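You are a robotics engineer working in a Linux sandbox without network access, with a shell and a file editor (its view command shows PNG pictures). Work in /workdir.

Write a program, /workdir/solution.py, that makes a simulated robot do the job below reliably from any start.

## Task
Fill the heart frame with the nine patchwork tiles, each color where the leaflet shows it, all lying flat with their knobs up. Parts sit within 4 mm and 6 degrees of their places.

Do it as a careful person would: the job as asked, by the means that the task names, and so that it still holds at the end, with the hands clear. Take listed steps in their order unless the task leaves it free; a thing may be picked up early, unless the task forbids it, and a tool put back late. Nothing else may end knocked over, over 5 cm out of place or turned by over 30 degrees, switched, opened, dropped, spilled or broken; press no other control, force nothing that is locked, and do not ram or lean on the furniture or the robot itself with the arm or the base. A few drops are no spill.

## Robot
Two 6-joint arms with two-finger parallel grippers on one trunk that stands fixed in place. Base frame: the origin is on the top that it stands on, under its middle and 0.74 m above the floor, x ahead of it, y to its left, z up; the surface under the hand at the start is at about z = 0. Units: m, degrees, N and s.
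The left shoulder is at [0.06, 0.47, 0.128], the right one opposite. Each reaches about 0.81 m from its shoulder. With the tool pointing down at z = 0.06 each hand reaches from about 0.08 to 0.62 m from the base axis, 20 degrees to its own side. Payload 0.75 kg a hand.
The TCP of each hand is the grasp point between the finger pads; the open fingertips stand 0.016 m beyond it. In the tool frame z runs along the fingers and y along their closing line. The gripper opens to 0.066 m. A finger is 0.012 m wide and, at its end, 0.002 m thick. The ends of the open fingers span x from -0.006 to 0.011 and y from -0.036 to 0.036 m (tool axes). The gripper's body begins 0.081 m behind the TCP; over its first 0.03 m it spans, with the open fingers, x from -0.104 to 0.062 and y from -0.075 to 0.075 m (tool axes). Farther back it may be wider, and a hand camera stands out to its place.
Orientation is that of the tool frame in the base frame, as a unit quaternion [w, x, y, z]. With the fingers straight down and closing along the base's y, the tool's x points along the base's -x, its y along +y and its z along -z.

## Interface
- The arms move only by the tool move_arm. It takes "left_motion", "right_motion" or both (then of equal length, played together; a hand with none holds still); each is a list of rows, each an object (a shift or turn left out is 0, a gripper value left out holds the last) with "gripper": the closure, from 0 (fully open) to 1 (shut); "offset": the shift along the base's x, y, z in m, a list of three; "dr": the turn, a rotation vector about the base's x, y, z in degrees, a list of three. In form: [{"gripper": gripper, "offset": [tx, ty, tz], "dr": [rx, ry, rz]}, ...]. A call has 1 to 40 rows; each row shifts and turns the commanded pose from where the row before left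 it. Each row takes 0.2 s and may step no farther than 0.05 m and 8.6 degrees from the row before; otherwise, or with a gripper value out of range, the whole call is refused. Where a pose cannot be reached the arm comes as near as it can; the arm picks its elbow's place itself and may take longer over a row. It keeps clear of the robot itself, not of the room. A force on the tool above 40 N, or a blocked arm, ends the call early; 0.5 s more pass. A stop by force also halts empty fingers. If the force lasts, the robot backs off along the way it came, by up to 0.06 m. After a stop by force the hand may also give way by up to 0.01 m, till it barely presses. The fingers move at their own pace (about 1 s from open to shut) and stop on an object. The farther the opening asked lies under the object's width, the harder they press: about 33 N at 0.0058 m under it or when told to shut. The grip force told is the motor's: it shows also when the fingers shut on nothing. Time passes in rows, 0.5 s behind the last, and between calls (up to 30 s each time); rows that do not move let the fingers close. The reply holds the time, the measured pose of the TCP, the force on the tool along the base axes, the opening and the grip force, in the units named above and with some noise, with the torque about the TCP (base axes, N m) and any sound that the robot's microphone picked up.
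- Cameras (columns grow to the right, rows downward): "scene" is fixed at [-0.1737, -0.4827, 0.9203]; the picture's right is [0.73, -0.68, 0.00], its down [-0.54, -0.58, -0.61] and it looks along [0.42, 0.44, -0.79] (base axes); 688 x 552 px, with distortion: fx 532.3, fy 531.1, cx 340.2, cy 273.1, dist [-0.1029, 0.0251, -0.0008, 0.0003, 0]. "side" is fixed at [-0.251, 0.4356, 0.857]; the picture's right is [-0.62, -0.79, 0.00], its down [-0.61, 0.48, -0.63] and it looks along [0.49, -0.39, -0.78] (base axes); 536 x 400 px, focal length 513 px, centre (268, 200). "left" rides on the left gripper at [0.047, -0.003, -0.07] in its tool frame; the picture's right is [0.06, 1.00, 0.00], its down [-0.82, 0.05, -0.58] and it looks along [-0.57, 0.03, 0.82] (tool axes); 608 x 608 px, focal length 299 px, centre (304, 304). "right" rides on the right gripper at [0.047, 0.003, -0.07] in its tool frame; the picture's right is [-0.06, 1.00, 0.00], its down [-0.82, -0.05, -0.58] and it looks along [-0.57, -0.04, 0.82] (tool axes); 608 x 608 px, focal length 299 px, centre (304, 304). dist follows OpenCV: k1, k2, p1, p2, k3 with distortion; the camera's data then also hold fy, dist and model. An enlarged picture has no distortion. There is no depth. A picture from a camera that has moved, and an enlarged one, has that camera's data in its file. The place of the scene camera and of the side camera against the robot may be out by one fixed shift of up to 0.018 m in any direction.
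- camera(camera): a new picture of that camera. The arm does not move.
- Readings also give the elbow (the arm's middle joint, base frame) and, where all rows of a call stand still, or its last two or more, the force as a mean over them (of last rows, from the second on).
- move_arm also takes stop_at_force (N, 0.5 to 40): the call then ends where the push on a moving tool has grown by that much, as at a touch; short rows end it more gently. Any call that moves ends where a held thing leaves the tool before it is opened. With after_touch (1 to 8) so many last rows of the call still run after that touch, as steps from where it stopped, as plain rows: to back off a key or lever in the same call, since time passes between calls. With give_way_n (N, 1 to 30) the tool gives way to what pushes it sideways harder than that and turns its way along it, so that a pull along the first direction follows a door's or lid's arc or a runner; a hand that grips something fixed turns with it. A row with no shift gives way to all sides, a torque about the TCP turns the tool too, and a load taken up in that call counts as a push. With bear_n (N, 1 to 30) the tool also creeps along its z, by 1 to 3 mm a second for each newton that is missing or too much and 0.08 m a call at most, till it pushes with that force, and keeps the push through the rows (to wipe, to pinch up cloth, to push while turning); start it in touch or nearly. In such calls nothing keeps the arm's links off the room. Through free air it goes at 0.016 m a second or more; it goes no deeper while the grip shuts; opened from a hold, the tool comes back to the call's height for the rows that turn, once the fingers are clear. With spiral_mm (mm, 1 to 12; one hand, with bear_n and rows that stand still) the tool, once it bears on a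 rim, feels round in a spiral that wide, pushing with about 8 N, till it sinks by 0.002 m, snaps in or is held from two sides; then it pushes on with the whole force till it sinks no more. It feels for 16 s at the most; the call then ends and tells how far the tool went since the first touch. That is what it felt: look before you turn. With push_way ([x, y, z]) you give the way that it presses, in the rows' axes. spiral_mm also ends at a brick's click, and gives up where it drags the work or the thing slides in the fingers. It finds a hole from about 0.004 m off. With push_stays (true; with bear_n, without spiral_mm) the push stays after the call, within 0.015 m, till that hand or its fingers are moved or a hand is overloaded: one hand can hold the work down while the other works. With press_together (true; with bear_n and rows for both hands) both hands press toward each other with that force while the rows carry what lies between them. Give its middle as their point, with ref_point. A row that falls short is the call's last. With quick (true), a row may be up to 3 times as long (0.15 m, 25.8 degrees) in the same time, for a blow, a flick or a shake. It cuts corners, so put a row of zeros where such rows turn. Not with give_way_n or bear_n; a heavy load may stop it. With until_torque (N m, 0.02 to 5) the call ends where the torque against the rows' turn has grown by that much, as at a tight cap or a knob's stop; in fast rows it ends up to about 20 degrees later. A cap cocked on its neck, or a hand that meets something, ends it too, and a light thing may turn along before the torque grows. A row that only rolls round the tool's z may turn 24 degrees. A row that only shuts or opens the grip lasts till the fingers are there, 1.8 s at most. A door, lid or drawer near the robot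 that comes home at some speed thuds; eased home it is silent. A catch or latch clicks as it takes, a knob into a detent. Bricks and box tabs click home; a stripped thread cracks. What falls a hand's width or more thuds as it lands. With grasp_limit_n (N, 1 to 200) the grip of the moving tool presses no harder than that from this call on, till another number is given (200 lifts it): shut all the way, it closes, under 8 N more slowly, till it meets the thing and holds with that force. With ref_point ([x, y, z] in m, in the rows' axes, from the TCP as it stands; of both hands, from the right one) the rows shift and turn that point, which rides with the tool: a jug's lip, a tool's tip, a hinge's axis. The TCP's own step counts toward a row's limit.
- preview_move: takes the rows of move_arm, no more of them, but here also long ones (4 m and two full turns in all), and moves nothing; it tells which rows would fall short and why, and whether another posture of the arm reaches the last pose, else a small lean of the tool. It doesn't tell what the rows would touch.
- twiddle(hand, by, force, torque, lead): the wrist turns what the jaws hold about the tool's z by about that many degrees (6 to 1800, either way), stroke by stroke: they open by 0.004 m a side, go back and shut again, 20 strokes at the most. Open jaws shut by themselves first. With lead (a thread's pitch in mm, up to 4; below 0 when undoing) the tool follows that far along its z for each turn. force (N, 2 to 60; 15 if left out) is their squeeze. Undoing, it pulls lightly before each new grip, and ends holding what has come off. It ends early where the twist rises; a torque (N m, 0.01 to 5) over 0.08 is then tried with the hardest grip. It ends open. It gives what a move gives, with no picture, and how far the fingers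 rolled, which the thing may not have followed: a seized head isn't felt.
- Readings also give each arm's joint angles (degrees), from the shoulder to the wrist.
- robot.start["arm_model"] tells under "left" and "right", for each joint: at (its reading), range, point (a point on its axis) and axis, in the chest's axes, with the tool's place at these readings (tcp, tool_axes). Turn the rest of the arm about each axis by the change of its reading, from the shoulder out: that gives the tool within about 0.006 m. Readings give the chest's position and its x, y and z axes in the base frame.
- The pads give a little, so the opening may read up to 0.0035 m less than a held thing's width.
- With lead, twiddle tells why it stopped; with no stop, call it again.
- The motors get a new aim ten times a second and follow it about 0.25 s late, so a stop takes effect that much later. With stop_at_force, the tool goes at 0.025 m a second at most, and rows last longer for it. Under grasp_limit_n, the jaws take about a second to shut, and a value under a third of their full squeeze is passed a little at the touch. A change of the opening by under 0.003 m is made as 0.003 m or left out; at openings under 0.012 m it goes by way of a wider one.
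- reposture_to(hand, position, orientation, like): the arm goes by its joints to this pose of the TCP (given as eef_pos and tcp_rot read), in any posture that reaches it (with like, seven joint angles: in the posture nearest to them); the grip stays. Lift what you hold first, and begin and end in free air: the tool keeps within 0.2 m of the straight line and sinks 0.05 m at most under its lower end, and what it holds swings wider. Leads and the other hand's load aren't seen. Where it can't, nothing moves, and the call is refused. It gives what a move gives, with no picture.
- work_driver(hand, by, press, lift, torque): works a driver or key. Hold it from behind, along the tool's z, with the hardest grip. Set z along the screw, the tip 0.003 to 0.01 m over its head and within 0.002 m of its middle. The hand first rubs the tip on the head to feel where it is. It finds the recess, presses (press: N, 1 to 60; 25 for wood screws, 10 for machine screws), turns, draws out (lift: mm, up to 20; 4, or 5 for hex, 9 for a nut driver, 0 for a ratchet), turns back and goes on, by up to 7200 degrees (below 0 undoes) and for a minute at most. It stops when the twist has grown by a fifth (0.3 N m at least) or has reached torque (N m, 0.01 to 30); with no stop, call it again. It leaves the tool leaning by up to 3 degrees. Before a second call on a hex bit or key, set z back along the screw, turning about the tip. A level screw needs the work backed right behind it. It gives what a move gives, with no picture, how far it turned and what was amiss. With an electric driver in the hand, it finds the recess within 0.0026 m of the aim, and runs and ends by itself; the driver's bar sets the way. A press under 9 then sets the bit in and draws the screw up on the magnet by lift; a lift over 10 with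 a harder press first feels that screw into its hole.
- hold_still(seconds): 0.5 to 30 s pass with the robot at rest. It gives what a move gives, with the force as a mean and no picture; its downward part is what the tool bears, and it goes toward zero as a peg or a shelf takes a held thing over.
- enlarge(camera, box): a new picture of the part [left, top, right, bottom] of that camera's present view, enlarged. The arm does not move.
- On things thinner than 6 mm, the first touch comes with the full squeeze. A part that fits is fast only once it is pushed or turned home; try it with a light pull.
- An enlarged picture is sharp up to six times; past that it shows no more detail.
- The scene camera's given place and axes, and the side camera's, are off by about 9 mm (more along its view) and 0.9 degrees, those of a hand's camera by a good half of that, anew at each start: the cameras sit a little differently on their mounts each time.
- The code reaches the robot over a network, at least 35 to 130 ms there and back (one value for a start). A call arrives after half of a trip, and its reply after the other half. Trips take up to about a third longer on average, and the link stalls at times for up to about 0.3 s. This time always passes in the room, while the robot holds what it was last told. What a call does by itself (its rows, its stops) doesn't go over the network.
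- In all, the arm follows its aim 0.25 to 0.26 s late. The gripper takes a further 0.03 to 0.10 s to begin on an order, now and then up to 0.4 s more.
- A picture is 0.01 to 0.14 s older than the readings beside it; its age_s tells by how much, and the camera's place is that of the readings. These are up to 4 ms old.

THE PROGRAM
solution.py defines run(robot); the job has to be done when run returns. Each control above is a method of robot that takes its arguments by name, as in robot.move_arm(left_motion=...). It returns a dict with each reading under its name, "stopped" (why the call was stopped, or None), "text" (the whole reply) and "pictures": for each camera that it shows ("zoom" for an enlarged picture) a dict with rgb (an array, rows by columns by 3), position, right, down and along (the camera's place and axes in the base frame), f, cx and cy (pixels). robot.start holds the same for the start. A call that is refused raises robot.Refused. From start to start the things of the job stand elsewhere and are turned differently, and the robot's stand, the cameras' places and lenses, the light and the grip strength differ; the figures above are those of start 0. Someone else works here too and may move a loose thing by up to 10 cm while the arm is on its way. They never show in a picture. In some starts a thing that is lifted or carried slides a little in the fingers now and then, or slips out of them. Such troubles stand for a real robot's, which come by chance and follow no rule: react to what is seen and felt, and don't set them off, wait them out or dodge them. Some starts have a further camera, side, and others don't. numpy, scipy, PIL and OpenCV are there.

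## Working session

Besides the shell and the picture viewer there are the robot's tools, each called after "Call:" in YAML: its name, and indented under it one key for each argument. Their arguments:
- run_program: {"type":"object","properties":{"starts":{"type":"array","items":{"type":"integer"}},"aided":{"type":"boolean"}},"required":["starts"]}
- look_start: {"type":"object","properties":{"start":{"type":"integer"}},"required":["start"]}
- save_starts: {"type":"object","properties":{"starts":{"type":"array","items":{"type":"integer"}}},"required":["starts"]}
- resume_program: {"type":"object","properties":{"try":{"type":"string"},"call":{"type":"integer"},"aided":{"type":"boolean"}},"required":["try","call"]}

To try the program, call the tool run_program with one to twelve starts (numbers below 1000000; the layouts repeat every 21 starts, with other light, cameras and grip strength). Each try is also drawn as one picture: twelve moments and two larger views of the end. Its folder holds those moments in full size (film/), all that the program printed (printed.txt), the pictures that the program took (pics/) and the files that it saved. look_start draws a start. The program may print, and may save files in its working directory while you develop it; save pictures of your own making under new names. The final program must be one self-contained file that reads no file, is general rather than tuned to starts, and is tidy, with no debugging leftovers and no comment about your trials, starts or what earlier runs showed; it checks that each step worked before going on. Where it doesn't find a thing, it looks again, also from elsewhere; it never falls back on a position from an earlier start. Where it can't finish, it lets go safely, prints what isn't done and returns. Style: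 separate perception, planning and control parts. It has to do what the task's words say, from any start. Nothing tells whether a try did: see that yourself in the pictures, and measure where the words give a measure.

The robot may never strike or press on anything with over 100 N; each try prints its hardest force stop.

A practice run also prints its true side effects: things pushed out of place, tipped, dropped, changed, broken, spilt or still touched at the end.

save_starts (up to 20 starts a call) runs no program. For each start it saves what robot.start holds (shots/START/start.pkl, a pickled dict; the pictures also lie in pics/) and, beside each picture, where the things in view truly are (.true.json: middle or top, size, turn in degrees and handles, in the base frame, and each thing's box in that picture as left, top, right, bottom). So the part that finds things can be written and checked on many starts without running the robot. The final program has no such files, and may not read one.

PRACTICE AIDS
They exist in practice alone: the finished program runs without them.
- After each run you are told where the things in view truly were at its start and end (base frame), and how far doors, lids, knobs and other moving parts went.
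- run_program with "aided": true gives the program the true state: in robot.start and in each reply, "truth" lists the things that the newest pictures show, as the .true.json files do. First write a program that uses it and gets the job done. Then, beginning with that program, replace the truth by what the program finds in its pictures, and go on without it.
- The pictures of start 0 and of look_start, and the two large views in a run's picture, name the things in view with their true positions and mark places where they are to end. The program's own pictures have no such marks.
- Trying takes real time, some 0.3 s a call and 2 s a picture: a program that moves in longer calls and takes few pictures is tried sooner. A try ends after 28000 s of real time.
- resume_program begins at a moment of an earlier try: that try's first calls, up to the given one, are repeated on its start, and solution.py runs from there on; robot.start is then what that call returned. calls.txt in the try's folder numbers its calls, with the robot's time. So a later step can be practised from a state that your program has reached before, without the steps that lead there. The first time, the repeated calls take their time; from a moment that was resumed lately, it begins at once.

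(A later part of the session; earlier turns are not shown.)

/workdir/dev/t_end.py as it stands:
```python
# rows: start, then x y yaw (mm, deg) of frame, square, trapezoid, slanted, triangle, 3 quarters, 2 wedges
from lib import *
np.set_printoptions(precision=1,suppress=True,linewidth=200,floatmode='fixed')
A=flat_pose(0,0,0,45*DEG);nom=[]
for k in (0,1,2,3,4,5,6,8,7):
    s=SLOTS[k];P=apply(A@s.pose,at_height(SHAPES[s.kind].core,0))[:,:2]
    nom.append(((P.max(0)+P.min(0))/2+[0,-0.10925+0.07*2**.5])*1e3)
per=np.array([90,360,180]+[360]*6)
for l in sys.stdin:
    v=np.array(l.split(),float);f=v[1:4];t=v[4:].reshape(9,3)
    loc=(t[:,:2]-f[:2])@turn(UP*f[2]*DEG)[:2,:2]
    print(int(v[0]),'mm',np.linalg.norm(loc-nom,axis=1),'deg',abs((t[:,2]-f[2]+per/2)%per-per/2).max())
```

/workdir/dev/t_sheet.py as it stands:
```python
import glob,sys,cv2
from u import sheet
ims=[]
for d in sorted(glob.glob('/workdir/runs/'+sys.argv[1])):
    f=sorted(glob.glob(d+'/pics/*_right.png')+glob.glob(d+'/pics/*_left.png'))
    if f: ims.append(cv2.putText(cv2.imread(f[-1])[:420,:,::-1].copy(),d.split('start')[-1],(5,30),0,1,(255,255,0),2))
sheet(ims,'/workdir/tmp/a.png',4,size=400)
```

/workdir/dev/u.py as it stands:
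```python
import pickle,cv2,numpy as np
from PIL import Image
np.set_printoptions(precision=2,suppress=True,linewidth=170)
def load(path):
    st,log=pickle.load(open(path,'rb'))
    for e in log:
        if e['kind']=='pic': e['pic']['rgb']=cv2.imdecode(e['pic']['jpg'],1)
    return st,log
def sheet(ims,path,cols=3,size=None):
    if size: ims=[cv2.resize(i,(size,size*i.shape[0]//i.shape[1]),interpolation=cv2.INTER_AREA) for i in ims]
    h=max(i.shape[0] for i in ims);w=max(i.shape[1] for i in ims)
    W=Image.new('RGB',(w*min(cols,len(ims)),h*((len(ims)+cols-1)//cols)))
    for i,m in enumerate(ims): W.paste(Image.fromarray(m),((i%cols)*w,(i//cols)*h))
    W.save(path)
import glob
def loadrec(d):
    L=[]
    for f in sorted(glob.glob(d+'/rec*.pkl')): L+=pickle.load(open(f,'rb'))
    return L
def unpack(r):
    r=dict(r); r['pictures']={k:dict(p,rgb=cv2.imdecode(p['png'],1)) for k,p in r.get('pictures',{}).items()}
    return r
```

Call:
run_program:
  starts: [1292,1314,1336,1358,1380,1402,1424,1446,1468,1490]

```text
start 1292: the program ran to its end; ended at 968 s after 462 calls; force stops 0; side effects: none; picture: runs/027_start1292/film.png
truly, at the start (base frame, m): heart frame middle [0.205, 0.043, 0.024], turned 85.0 degrees; square tile middle [0.306, -0.211, 0.024], turned -137.0 degrees; trapezoid tile middle [0.477, 0.276, 0.024], turned -51.0 degrees; slanted tile middle [0.147, -0.243, 0.023], turned -34.0 degrees; triangle tile middle [0.427, 0.091, 0.024], turned 9.0 degrees; quarter tile middle [0.431, -0.329, 0.024], turned 18.0 degrees; quarter tile middle [0.241, 0.381, 0.024], turned 114.0 degrees; quarter tile middle [0.362, 0.326, 0.024], turned -51.0 degrees; wedge tile middle [0.249, -0.354, 0.024], turned 107.0 degrees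; wedge tile middle [0.354, 0.214, 0.024], turned 14.0 degrees; patchwork project board middle [0.335, 0.012, 0.005], turned -96.0 degrees; patchwork leaflet middle [0.6, -0.017, 0.133], turned -96.0 degrees
truly, at the end (base frame, m): heart frame middle [0.205, 0.043, 0.024], turned 85.0 degrees; square tile middle [0.265, 0.038, 0.044], turned 175.0 degrees; trapezoid tile middle [0.197, 0.092, 0.044], turned 85.0 degrees; slanted tile middle [0.189, 0.019, 0.044], turned -95.0 degrees; triangle tile middle [0.207, -0.034, 0.044], turned 85.0 degrees; quarter tile middle [0.158, -0.039, 0.044], turned 84.0 degrees; quarter tile middle [0.127, 0.0, 0.043], turned 85.0 degrees; quarter tile middle [0.135, 0.097, 0.043], turned 86.0 degrees; wedge tile middle [0.149, 0.133, 0.043], turned 87.0 degrees; wedge tile middle [0.2, 0.128, 0.044], turned 86.0 degrees; patchwork project board middle [0.335, 0.012, 0.005], turned -96.0 degrees
All nine tiles are in place.

start 1314: the program ran to its end; ended at 890 s after 415 calls; force stops 0; side effects: none; picture: runs/027_start1314/film.png
truly, at the start (base frame, m): heart frame middle [0.335, -0.027, 0.024], turned -90.0 degrees; square tile middle [0.17, -0.273, 0.022], turned 127.0 degrees; trapezoid tile middle [0.509, 0.265, 0.021], turned -82.0 degrees; slanted tile middle [0.369, -0.405, 0.024], turned 39.0 degrees; triangle tile middle [0.166, -0.102, 0.02], turned -3.0 degrees; quarter tile middle [0.513, -0.396, 0.019], turned -54.0 degrees; quarter tile middle [0.156, 0.352, 0.02], turned -92.0 degrees; quarter tile middle [0.328, 0.288, 0.024], turned -45.0 degrees; wedge tile middle [0.41, -0.226, 0.024], turned 94.0 degrees; wedge tile middle [0.332, 0.177, 0.024], turned 20.0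 degrees; patchwork project board middle [0.335, -0.027, 0.005], turned -90.0 degrees; patchwork leaflet middle [0.606, -0.082, 0.133], turned -90.0 degrees
truly, at the end (base frame, m): heart frame middle [0.334, -0.027, 0.024], turned -90.0 degrees; square tile middle [0.273, -0.027, 0.044], turned 0.0 degrees; trapezoid tile middle [0.348, -0.077, 0.044], turned -90.0 degrees; slanted tile middle [0.347, -0.004, 0.044], turned -89.0 degrees; triangle tile middle [0.322, 0.046, 0.044], turned -89.0 degrees; quarter tile middle [0.372, 0.059, 0.044], turned -89.0 degrees; quarter tile middle [0.408, 0.024, 0.044], turned -90.0 degrees; quarter tile middle [0.41, -0.075, 0.044], turned -89.0 degrees; wedge tile middle [0.398, -0.111, 0.044], turned -89.0 degrees; wedge tile middle [0.349, -0.112, 0.044], turned -90.0 degrees; patchwork project board middle [0.335, -0.027, 0.005], turned -90.0 degrees; patchwork leaflet middle [0.606, -0.082, 0.133], turned -90.0 degrees
Setback: the white tile is not where it was
All nine tiles are in place.

start 1336: the program ran to its end; ended at 820 s after 381 calls; force stops 0; side effects: none; picture: runs/027_start1336/film.png
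truly, at the start (base frame, m): heart frame middle [0.34, -0.017, 0.024], turned -98.0 degrees; square tile middle [0.306, -0.239, 0.024], turned -139.0 degrees; trapezoid tile middle [0.519, 0.309, 0.024], turned -172.0 degrees; slanted tile middle [0.165, -0.218, 0.024], turned 140.0 degrees; triangle tile middle [0.303, 0.17, 0.024], turned 71.0 degrees; quarter tile middle [0.349, -0.424, 0.02], turned -108.0 degrees; quarter tile middle [0.237, 0.349, 0.024], turned -146.0 degrees; quarter tile middle [0.378, 0.296, 0.024], turned -53.0 degrees; wedge tile middle [0.428, -0.322, 0.024], turned -121.0 degrees; wedge tile middle [0.472, 0.15, 0.024], turned 165.0 degrees; patchwork project board middle [0.341, -0.017, 0.005], turned -98.0 degrees; patchwork leaflet middle [0.614, -0.07, 0.133], turned -96.0 degrees
truly, at the end (base frame, m): heart frame middle [0.34, -0.017, 0.024], turned -98.0 degrees; square tile middle [0.28, -0.009, 0.044], turned 172.0 degrees; trapezoid tile middle [0.345, -0.067, 0.044], turned -98.0 degrees; slanted tile middle [0.356, 0.006, 0.044], turned -98.0 degrees; triangle tile middle [0.338, 0.057, 0.044], turned -98.0 degrees; quarter tile middle [0.389, 0.062, 0.044], turned -97.0 degrees; quarter tile middle [0.421, 0.021, 0.044], turned -98.0 degrees; quarter tile middle [0.408, -0.076, 0.044], turned -99.0 degrees; wedge tile middle [0.392, -0.11, 0.044], turned -97.0 degrees; wedge tile middle [0.341, -0.102, 0.044], turned -98.0 degrees; patchwork project board middle [0.341, -0.017, 0.005], turned -98.0 degrees
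All nine tiles are in place.

start 1358: the program ran to its end; ended at 803 s after 370 calls; force stops 0; side effects: none; picture: runs/027_start1358/film.png
truly, at the start (base frame, m): heart frame middle [0.347, 0.0, 0.024], turned -89.0 degrees; square tile middle [0.346, -0.225, 0.024], turned -130.0 degrees; trapezoid tile middle [0.457, 0.279, 0.024], turned -44.0 degrees; slanted tile middle [0.206, -0.304, 0.024], turned 170.0 degrees; triangle tile middle [0.216, 0.223, 0.024], turned 94.0 degrees; quarter tile middle [0.495, -0.32, 0.024], turned 121.0 degrees; quarter tile middle [0.238, 0.328, 0.024], turned -134.0 degrees; quarter tile middle [0.337, 0.315, 0.024], turned -44.0 degrees; wedge tile middle [0.469, -0.206, 0.024], turned 61.0 degrees; wedge tile middle [0.342, 0.203, 0.024], turned 21.0 degrees; patchwork project board middle [0.348, 0.0, 0.005], turned -89.0 degrees; patchwork leaflet middle [0.627, -0.004, 0.133], turned -93.0 degrees
truly, at the end (base frame, m): heart frame middle [0.347, 0.0, 0.024], turned -89.0 degrees; square tile middle [0.286, -0.002, 0.044], turned 91.0 degrees; trapezoid tile middle [0.36, -0.048, 0.044], turned -89.0 degrees; slanted tile middle [0.36, 0.024, 0.044], turned 91.0 degrees; triangle tile middle [0.335, 0.073, 0.044], turned -90.0 degrees; quarter tile middle [0.385, 0.086, 0.044], turned -89.0 degrees; quarter tile middle [0.42, 0.051, 0.044], turned -89.0 degrees; quarter tile middle [0.422, -0.046, 0.044], turned -89.0 degrees; wedge tile middle [0.412, -0.084, 0.044], turned -89.0 degrees; wedge tile middle [0.361, -0.085, 0.044], turned -89.0 degrees; patchwork project board middle [0.348, 0.0, 0.005], turned -89.0 degrees
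All nine tiles are in place.

start 1380: the program ran to its end; ended at 824 s after 390 calls; force stops 0; side effects: none; picture: runs/027_start1380/film.png
truly, at the start (base frame, m): heart frame middle [0.328, -0.045, 0.024], turned -92.0 degrees; square tile middle [0.357, -0.253, 0.024], turned -17.0 degrees; trapezoid tile middle [0.45, 0.229, 0.024], turned -47.0 degrees; slanted tile middle [0.287, -0.441, 0.022], turned 15.0 degrees; triangle tile middle [0.182, 0.197, 0.024], turned 80.0 degrees; quarter tile middle [0.49, -0.391, 0.02], turned -31.0 degrees; quarter tile middle [0.172, 0.309, 0.021], turned 72.0 degrees; quarter tile middle [0.331, 0.27, 0.024], turned -47.0 degrees; wedge tile middle [0.194, -0.294, 0.024], turned 145.0 degrees; wedge tile middle [0.331, 0.158, 0.024], turned 18.0 degrees; patchwork project board middle [0.329, -0.045, 0.005], turned -92.0 degrees; patchwork leaflet middle [0.595, -0.053, 0.133], turned -92.0 degrees
truly, at the end (base frame, m): heart frame middle [0.328, -0.045, 0.024], turned -92.0 degrees; square tile middle [0.266, -0.043, 0.044], turned -92.0 degrees; trapezoid tile middle [0.339, -0.095, 0.044], turned -92.0 degrees; slanted tile middle [0.342, -0.022, 0.044], turned -91.0 degrees; triangle tile middle [0.318, 0.028, 0.044], turned -91.0 degrees; quarter tile middle [0.368, 0.038, 0.044], turned -91.0 degrees; quarter tile middle [0.403, 0.001, 0.044], turned -91.0 degrees; quarter tile middle [0.402, -0.096, 0.044], turned -92.0 degrees; wedge tile middle [0.388, -0.132, 0.044], turned -92.0 degrees; wedge tile middle [0.339, -0.13, 0.044], turned -92.0 degrees; patchwork project board middle [0.329, -0.045, 0.005], turned -92.0 degrees
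All nine tiles are in place.

start 1402: the program ran to its end; ended at 915 s after 415 calls; force stops 0; side effects: none; picture: runs/027_start1402/film.png
truly, at the start (base frame, m): heart frame middle [0.357, -0.017, 0.024], turned -88.0 degrees; square tile middle [0.343, -0.271, 0.024], turned -86.0 degrees; trapezoid tile middle [0.463, 0.264, 0.024], turned -43.0 degrees; slanted tile middle [0.216, -0.288, 0.024], turned 161.0 degrees; triangle tile middle [0.221, 0.188, 0.024], turned 82.0 degrees; quarter tile middle [0.362, -0.376, 0.024], turned -89.0 degrees; quarter tile middle [0.216, 0.336, 0.024], turned -168.0 degrees; quarter tile middle [0.343, 0.298, 0.024], turned -43.0 degrees; wedge tile middle [0.461, -0.22, 0.024], turned -28.0 degrees; wedge tile middle [0.349, 0.187, 0.024], turned 22.0 degrees; patchwork project board middle [0.358, -0.017, 0.005], turned -88.0 degrees; patchwork leaflet middle [0.634, -0.004, 0.133], turned -90.0 degrees
truly, at the end (base frame, m): heart frame middle [0.357, -0.017, 0.024], turned -88.0 degrees; square tile middle [0.296, -0.018, 0.044], turned -179.0 degrees; trapezoid tile middle [0.369, -0.065, 0.044], turned -89.0 degrees; slanted tile middle [0.371, 0.009, 0.044], turned 92.0 degrees; triangle tile middle [0.342, 0.057, 0.044], turned -88.0 degrees; quarter tile middle [0.392, 0.069, 0.044], turned -88.0 degrees; quarter tile middle [0.43, 0.035, 0.044], turned -88.0 degrees; quarter tile middle [0.434, -0.063, 0.044], turned -87.0 degrees; wedge tile middle [0.422, -0.099, 0.044], turned -88.0 degrees; wedge tile middle [0.372, -0.101, 0.044], turned -89.0 degrees; patchwork project board middle [0.358, -0.017, 0.005], turned -88.0 degrees
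Setback: stopped in row 7 (right hand): the held thing left the tool; the commanded pose is now the measured one
All nine tiles are in place.

start 1424: the program ran to its end; ended at 947 s after 451 calls; force stops 0; side effects: none; picture: runs/027_start1424/film.png
truly, at the start (base frame, m): heart frame middle [0.339, -0.003, 0.024], turned -96.0 degrees; square tile middle [0.311, -0.226, 0.024], turned -137.0 degrees; trapezoid tile middle [0.483, 0.261, 0.024], turned -51.0 degrees; slanted tile middle [0.152, -0.205, 0.022], turned 34.0 degrees; triangle tile middle [0.258, 0.217, 0.024], turned 39.0 degrees; quarter tile middle [0.382, -0.384, 0.024], turned 38.0 degrees; quarter tile middle [0.216, 0.396, 0.022], turned 145.0 degrees; quarter tile middle [0.368, 0.311, 0.024], turned -51.0 degrees; wedge tile middle [0.415, -0.218, 0.024], turned -36.0 degrees; wedge tile middle [0.359, 0.2, 0.024], turned 14.0 degrees; patchwork project board middle [0.34, -0.003, 0.005], turned -96.0 degrees; patchwork leaflet middle [0.609, -0.033, 0.133], turned -95.0 degrees
truly, at the end (base frame, m): heart frame middle [0.339, -0.002, 0.024], turned -96.0 degrees; square tile middle [0.278, 0.004, 0.044], turned 84.0 degrees; trapezoid tile middle [0.347, -0.053, 0.044], turned -97.0 degrees; slanted tile middle [0.354, 0.02, 0.044], turned -96.0 degrees; triangle tile middle [0.336, 0.072, 0.044], turned -97.0 degrees; quarter tile middle [0.387, 0.078, 0.044], turned -96.0 degrees; quarter tile middle [0.419, 0.038, 0.044], turned -97.0 degrees; quarter tile middle [0.409, -0.059, 0.044], turned -96.0 degrees; wedge tile middle [0.394, -0.093, 0.044], turned -96.0 degrees; wedge tile middle [0.344, -0.09, 0.044], turned -97.0 degrees;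 patchwork project board middle [0.34, -0.003, 0.005], turned -96.0 degrees
Setback: stopped in row 9 (left hand): the held thing left the tool; the commanded pose is now the measured one
Setback: stopped in row 15 (right hand): the held thing left the tool; the commanded pose is now the measured one
All nine tiles are in place.

start 1446: the program ran to its end; ended at 798 s after 378 calls; force stops 0; side effects: none; picture: runs/027_start1446/film.png
truly, at the start (base frame, m): heart frame middle [0.277, 0.007, 0.024], turned -89.0 degrees; square tile middle [0.305, -0.21, 0.024], turned 70.0 degrees; trapezoid tile middle [0.449, 0.366, 0.021], turned 43.0 degrees; slanted tile middle [0.113, -0.292, 0.022], turned -73.0 degrees; triangle tile middle [0.121, 0.212, 0.024], turned -64.0 degrees; quarter tile middle [0.39, -0.376, 0.023], turned 134.0 degrees; quarter tile middle [0.171, 0.336, 0.024], turned -134.0 degrees; quarter tile middle [0.269, 0.322, 0.024], turned -44.0 degrees; wedge tile middle [0.43, -0.249, 0.024], turned -94.0 degrees; wedge tile middle [0.393, 0.228, 0.024], turned 5.0 degrees; patchwork project board middle [0.278, 0.007, 0.005], turned -89.0 degrees; patchwork leaflet middle [0.545, 0.009, 0.133], turned -89.0 degrees
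truly, at the end (base frame, m): heart frame middle [0.277, 0.007, 0.024], turned -89.0 degrees; square tile middle [0.216, 0.006, 0.044], turned 1.0 degrees; trapezoid tile middle [0.29, -0.041, 0.044], turned -89.0 degrees; slanted tile middle [0.289, 0.032, 0.044], turned 91.0 degrees; triangle tile middle [0.265, 0.08, 0.044], turned -89.0 degrees; quarter tile middle [0.315, 0.093, 0.044], turned -89.0 degrees; quarter tile middle [0.351, 0.057, 0.044], turned -89.0 degrees; quarter tile middle [0.352, -0.04, 0.044], turned -89.0 degrees; wedge tile middle [0.341, -0.077, 0.044], turned -90.0 degrees; wedge tile middle [0.291, -0.077, 0.044], turned -90.0 degrees; patchwork project board middle [0.278, 0.007, 0.005], turned -89.0 degrees
All nine tiles are in place.

start 1468: the program ran to its end; ended at 828 s after 387 calls; force stops 0; side effects: none; picture: runs/027_start1468/film.png
truly, at the start (base frame, m): heart frame middle [0.331, 0.049, 0.024], turned -89.0 degrees; square tile middle [0.33, -0.176, 0.024], turned -130.0 degrees; trapezoid tile middle [0.441, 0.328, 0.024], turned -44.0 degrees; slanted tile middle [0.209, -0.27, 0.024], turned 14.0 degrees; triangle tile middle [0.224, 0.257, 0.024], turned 46.0 degrees; quarter tile middle [0.476, -0.262, 0.024], turned 103.0 degrees; quarter tile middle [0.196, 0.384, 0.024], turned 172.0 degrees; quarter tile middle [0.321, 0.364, 0.024], turned -44.0 degrees; wedge tile middle [0.432, -0.156, 0.024], turned -29.0 degrees; wedge tile middle [0.326, 0.252, 0.024], turned 21.0 degrees
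truly, at the end (base frame, m): heart frame middle [0.331, 0.048, 0.024], turned -89.0 degrees; square tile middle [0.27, 0.047, 0.044], turned -89.0 degrees; trapezoid tile middle [0.343, 0.001, 0.044], turned -89.0 degrees; slanted tile middle [0.344, 0.074, 0.044], turned -88.0 degrees; triangle tile middle [0.319, 0.123, 0.044], turned -89.0 degrees; quarter tile middle [0.368, 0.134, 0.044], turned -90.0 degrees; quarter tile middle [0.405, 0.099, 0.044], turned -89.0 degrees; quarter tile middle [0.406, 0.001, 0.044], turned -89.0 degrees; wedge tile middle [0.395, -0.036, 0.044], turned -90.0 degrees; wedge tile middle [0.345, -0.037, 0.044], turned -90.0 degrees; patchwork project board middle [0.332, 0.049, 0.005], turned -89.0 degrees
Setback: stopped in row 5 (left hand): the held thing left the tool; the commanded pose is now the measured one
All nine tiles are in place.

start 1490: the program ran to its end; ended at 761 s after 368 calls; force stops 0; side effects: none; picture: runs/027_start1490/film.png
truly, at the start (base frame, m): heart frame middle [0.324, -0.045, 0.024], turned -92.0 degrees; square tile middle [0.313, -0.269, 0.024], turned -133.0 degrees; trapezoid tile middle [0.446, 0.23, 0.024], turned -47.0 degrees; slanted tile middle [0.146, -0.279, 0.022], turned -97.0 degrees; triangle tile middle [0.186, 0.227, 0.024], turned -131.0 degrees; quarter tile middle [0.455, -0.376, 0.024], turned 140.0 degrees; quarter tile middle [0.194, 0.324, 0.024], turned 175.0 degrees; quarter tile middle [0.328, 0.271, 0.024], turned -47.0 degrees; wedge tile middle [0.416, -0.253, 0.024], turned -32.0 degrees; wedge tile middle [0.319, 0.159, 0.024], turned -94.0 degrees; patchwork project board middle [0.325, -0.045, 0.005], turned -92.0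 degrees; patchwork leaflet middle [0.591, -0.053, 0.133], turned -92.0 degrees
truly, at the end (base frame, m): heart frame middle [0.324, -0.045, 0.024], turned -92.0 degrees; square tile middle [0.263, -0.043, 0.044], turned -92.0 degrees; trapezoid tile middle [0.334, -0.094, 0.044], turned -92.0 degrees; slanted tile middle [0.337, -0.021, 0.044], turned 89.0 degrees; triangle tile middle [0.313, 0.029, 0.044], turned -92.0 degrees; quarter tile middle [0.364, 0.039, 0.044], turned -90.0 degrees; quarter tile middle [0.4, 0.001, 0.044], turned -92.0 degrees; quarter tile middle [0.396, -0.096, 0.044], turned -91.0 degrees; wedge tile middle [0.384, -0.13, 0.044], turned -91.0 degrees; wedge tile middle [0.335, -0.13, 0.044], turned -92.0 degrees; patchwork project board middle [0.325, -0.045, 0.005], turned -92.0 degrees
Setback: the scarlet tile is not where it was
All nine tiles are in place.
```

```bash
cd /workdir/dev && python t_end.py <<'EOF'
1292 205 43 85 265 38 175 197 92 85 189 19 -95 207 -34 85 158 -39 84 127 0 85 135 97 86 149 133 87 200 128 86
1314 334 -27 -90 273 -27 0 348 -77 -90 347 -4 -89 322 46 -89 372 59 -89 408 24 -90 410 -75 -89 398 -111 -89 349 -112 -90
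1336 340 -17 -98 280 -9 172 345 -67 -98 356 6 -98 338 57 -98 389 62 -97 421 21 -98 408 -76 -99 392 -110 -97 341 -102 -98
1358 347 0 -89 286 -2 91 360 -48 -89 360 24 91 335 73 -90 385 86 -89 420 51 -89 422 -46 -89 412 -84 -89 361 -85 -89
1380 328 -45 -92 266 -43 -92 339 -95 -92 342 -22 -91 318 28 -91 368 38 -91 403 1 -91 402 -96 -92 388 -132 -92 339 -130 -92
1402 357 -17 -88 296 -18 -179 369 -65 -89 371 9 92 342 57 -88 392 69 -88 430 35 -88 434 -63 -87 422 -99 -88 372 -101 -89
1424 339 -2 -96 278 4 84 347 -53 -97 354 20 -96 336 72 -97 387 78 -96 419 38 -97 409 -59 -96 394 -93 -96 344 -90 -97
1446 277 7 -89 216 6 1 290 -41 -89 289 32 91 265 80 -89 315 93 -89 351 57 -89 352 -40 -89 341 -77 -90 291 -77 -90
1468 331 48 -89 270 47 -89 343 1 -89 344 74 -88 319 123 -89 368 134 -90 405 99 -89 406 1 -89 395 -36 -90 345 -37 -90
1490 324 -45 -92 263 -43 -92 334 -94 -92 337 -21 89 313 29 -92 364 39 -90 400 1 -92 396 -96 -91 384 -130 -91 335 -130 -92
EOF
python t_sheet.py '027_*'; ls /workdir/runs/027_start1292/film; cat /workdir/runs/027_start1292/printed.txt; tail -40 /workdir/runs/027_start1292/calls.txt | cut -c1-200
```

```text
1292 mm [0.5 1.8 0.9 3.0 1.1 0.6 1.8 0.8 2.8] deg 2.0
1314 mm [1.2 0.9 2.3 2.0 1.7 1.6 2.1 1.6 0.6] deg 1.0
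1336 mm [0.9 1.9 1.9 2.2 1.7 0.7 1.1 1.0 2.5] deg 1.0
1358 mm [1.6 1.9 1.5 0.9 0.6 0.7 2.2 0.4 2.3] deg 1.0
1380 mm [2.3 1.1 1.8 2.6 2.2 1.5 1.6 1.0 1.3] deg 1.0
1402 mm [1.7 3.5 0.8 2.2 1.3 0.2 1.2 2.0 3.0] deg 1.0
1424 mm [1.6 0.8 2.3 0.8 0.3 1.6 1.0 1.0 1.6] deg 1.0
1446 mm [1.3 1.9 2.1 0.9 0.6 0.9 1.3 1.2 2.6] deg 1.0
1468 mm [1.3 3.2 1.5 1.3 0.9 0.4 1.3 1.2 2.3] deg 1.0
1490 mm [1.3 2.1 2.4 3.3 2.3 0.9 1.3 2.8 1.3] deg 2.0
00_0s.png
01_44s.png
02_77s.png
03_122s.png
04_158s.png
05_232s.png
06_303s.png
07_421s.png
08_519s.png
09_725s.png
10_849s.png
11_968s.png
All nine tiles are in place.
423 909.3 s camera
424 914.6 s move_arm
425 914.7 s camera
426 916.6 s move_arm
427 916.6 s camera
428 923.0 s move_arm
429 923.1 s camera
430 929.5 s move_arm
431 929.5 s camera
432 931.1 s move_arm
433 933.7 s move_arm
434 935.9 s move_arm
435 937.4 s move_arm
436 937.5 s camera
437 938.2 s enlarge
438 940.4 s move_arm
439 940.5 s camera
440 941.0 s enlarge
441 941.6 s enlarge
442 942.2 s enlarge
443 942.9 s enlarge
444 943.5 s enlarge
445 944.0 s enlarge
446 944.5 s enlarge
447 945.0 s enlarge
448 945.3 s enlarge
449 952.7 s move_arm
450 956.8 s move_arm
451 958.2 s move_arm
452 958.2 s camera
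453 958.8 s enlarge
454 959.2 s enlarge
455 959.9 s enlarge
456 960.5 s enlarge
457 961.0 s enlarge
458 961.6 s enlarge
459 962.2 s enlarge
460 962.7 s enlarge
461 963.1 s enlarge
462 967.6 s move_arm
```

View /workdir/runs/027_start1292/film.png

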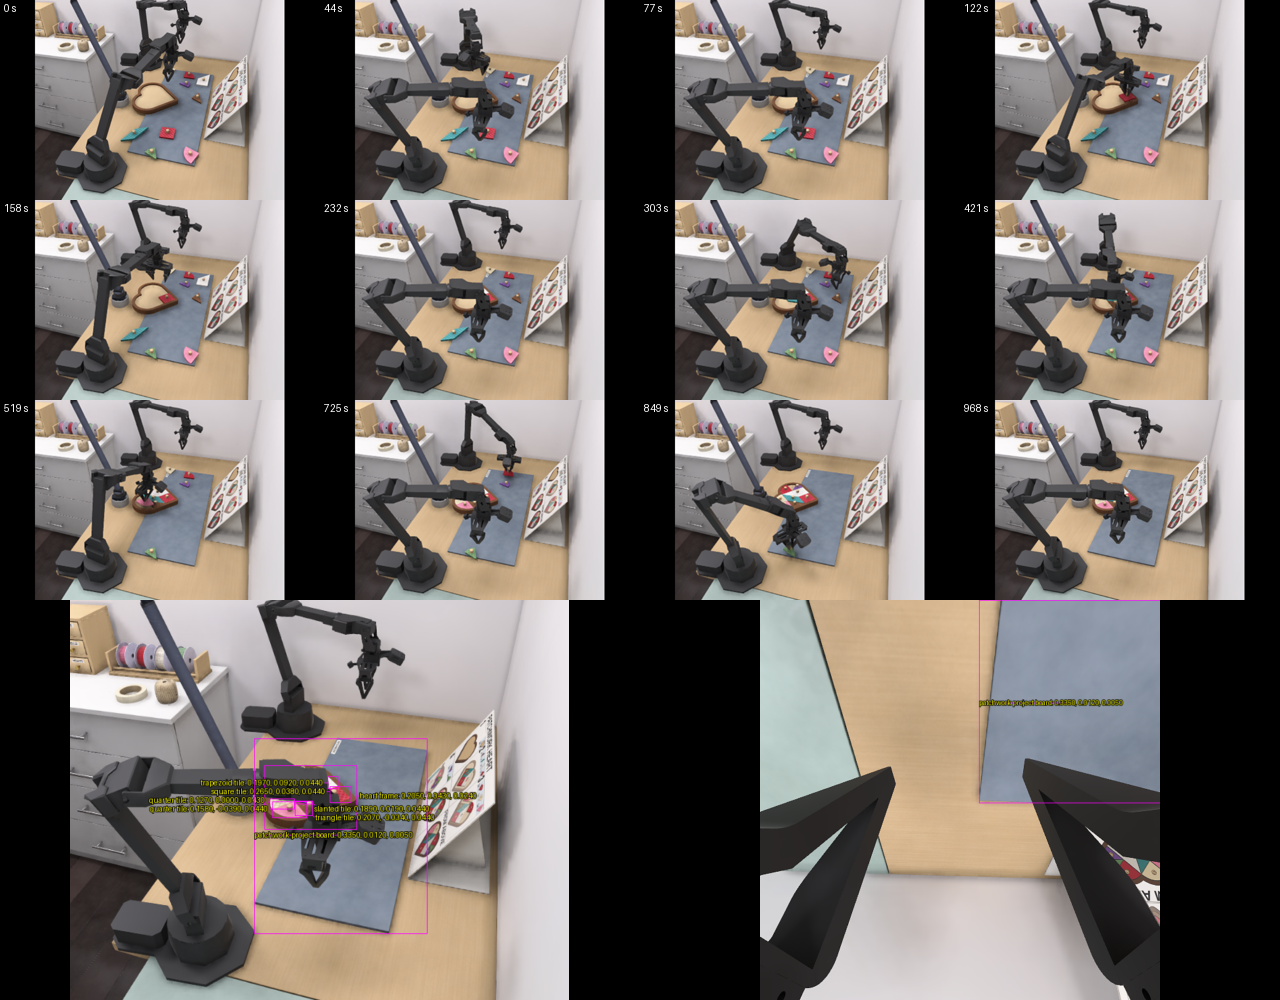

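View /workdir/tmp/a.png

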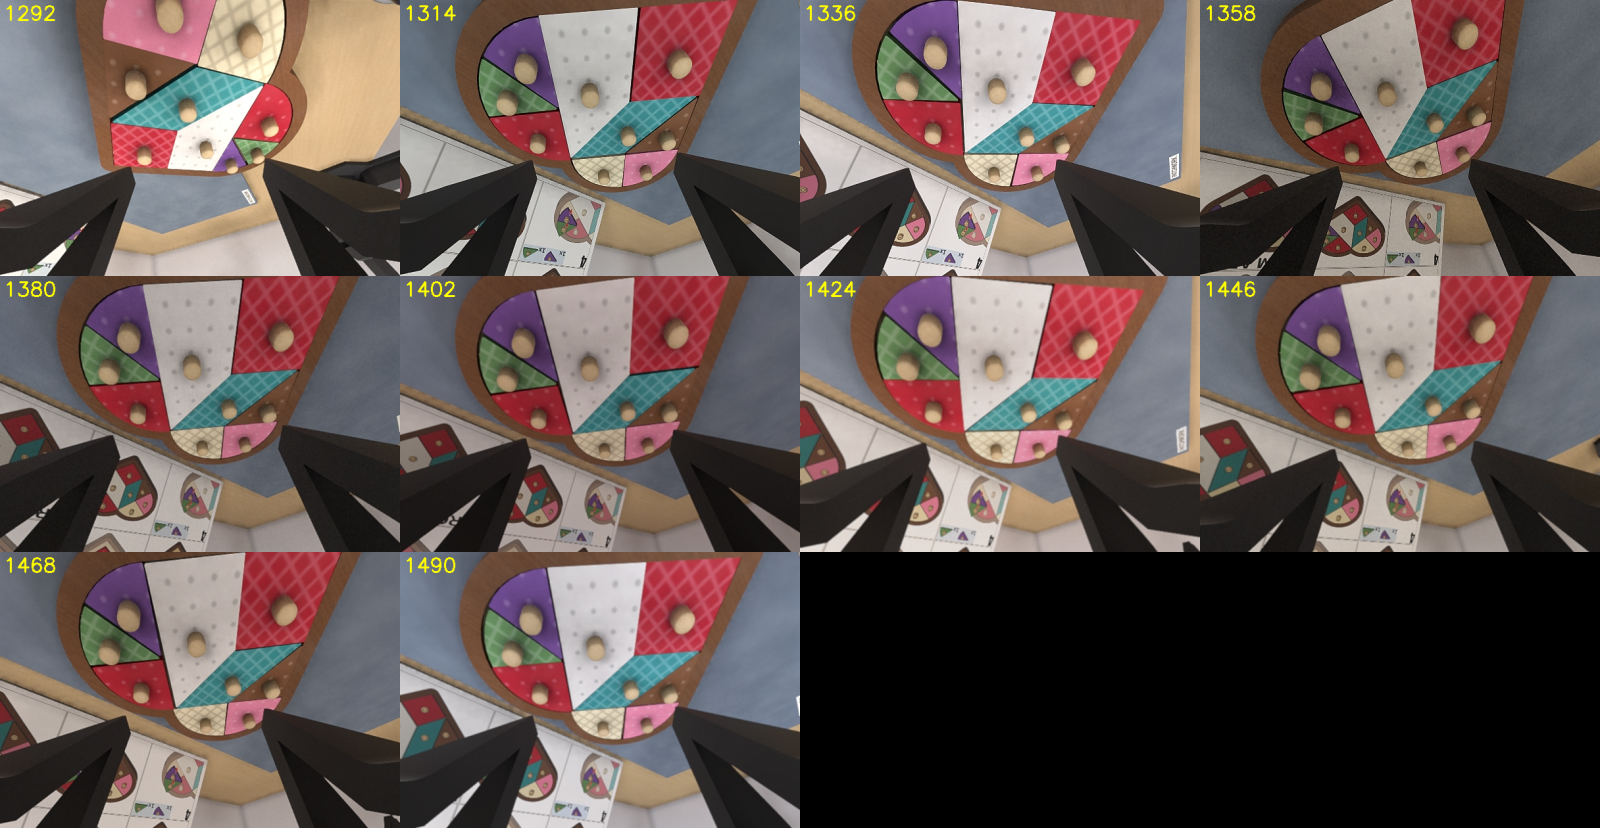

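```bash
cd /workdir && cmp solution.py bak/final_v5.py && echo same; grep -nE "open\(|truth|pickle|imwrite|imread|np\.load|np\.save|\.save\(|import " solution.py; grep -n "print(" solution.py; grep -niE "start [0-9]|layout|trial|earlier run|debug|todo" solution.py; for d in runs/026_* runs/027_*; do echo "$d: $(tr '\n' '|' < $d/printed.txt | cut -c1-400)"; done
```

```text
same
7:from collections import Counter
8:from contextlib import suppress
9:from dataclasses import dataclass
10:from itertools import product
12:import cv2
13:import numpy as np
14:from scipy.ndimage import maximum_filter1d, uniform_filter1d
15:from scipy.optimize import minimize
16:from scipy.spatial.transform import Rotation
1997:                print("Setback:", setback)
2013:        print(f"Not in place: {', '.join(undone)}." if undone else "All nine tiles are in place.")
696:    layouts = [layout for layout in product(*choices) if len(set(layout)) == len(SLOTS)]
698:    best_score, best_layout = 0.45, None
708:        for layout in layouts:
709:            score = np.min([fit[tile] for fit, tile in zip(fits, layout)], axis=0).max()
711:                best_score, best_layout = score, layout
712:    return best_layout
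1160:            layout = read_colours(picture, view, self.balance[picture.side])
1161:            if layout:
1163:                return layout
1672:            layout = self.eyes.read_leaflet(self.look(side))
1673:            if layout:
1674:                self.slots = dict(zip(layout, SLOTS))
runs/026_start1050: Setback: the teal tile lies at another slant than it seemed|All nine tiles are in place.|
runs/026_start1072: All nine tiles are in place.|
runs/026_start1094: All nine tiles are in place.|
runs/026_start1116: All nine tiles are in place.|
runs/026_start1138: All nine tiles are in place.|
runs/026_start1160: Setback: the red tile is not where it was|All nine tiles are in place.|
runs/026_start1182: All nine tiles are in place.|
runs/026_start1204: Setback: the green tile is not where it was|All nine tiles are in place.|
runs/026_start1226: All nine tiles are in place.|
runs/026_start1248: Setback: the brown tile is not where it was|All nine tiles are in place.|
runs/026_start1270: Setback: the white tile is not where it was|Setback: stopped in row 15 (right hand): the held thing left the tool; the commanded pose is now the measured one|All nine tiles are in place.|
runs/027_start1292: All nine tiles are in place.|
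runs/027_start1314: Setback: the white tile is not where it was|All nine tiles are in place.|
runs/027_start1336: All nine tiles are in place.|
runs/027_start1358: All nine tiles are in place.|
runs/027_start1380: All nine tiles are in place.|
runs/027_start1402: Setback: stopped in row 7 (right hand): the held thing left the tool; the commanded pose is now the measured one|All nine tiles are in place.|
runs/027_start1424: Setback: stopped in row 9 (left hand): the held thing left the tool; the commanded pose is now the measured one|Setback: stopped in row 15 (right hand): the held thing left the tool; the commanded pose is now the measured one|All nine tiles are in place.|
runs/027_start1446: All nine tiles are in place.|
runs/027_start1468: Setback: stopped in row 5 (left hand): the held thing left the tool; the commanded pose is now the measured one|All nine tiles are in place.|
runs/027_start1490: Setback: the scarlet tile is not where it was|All nine tiles are in place.|
```

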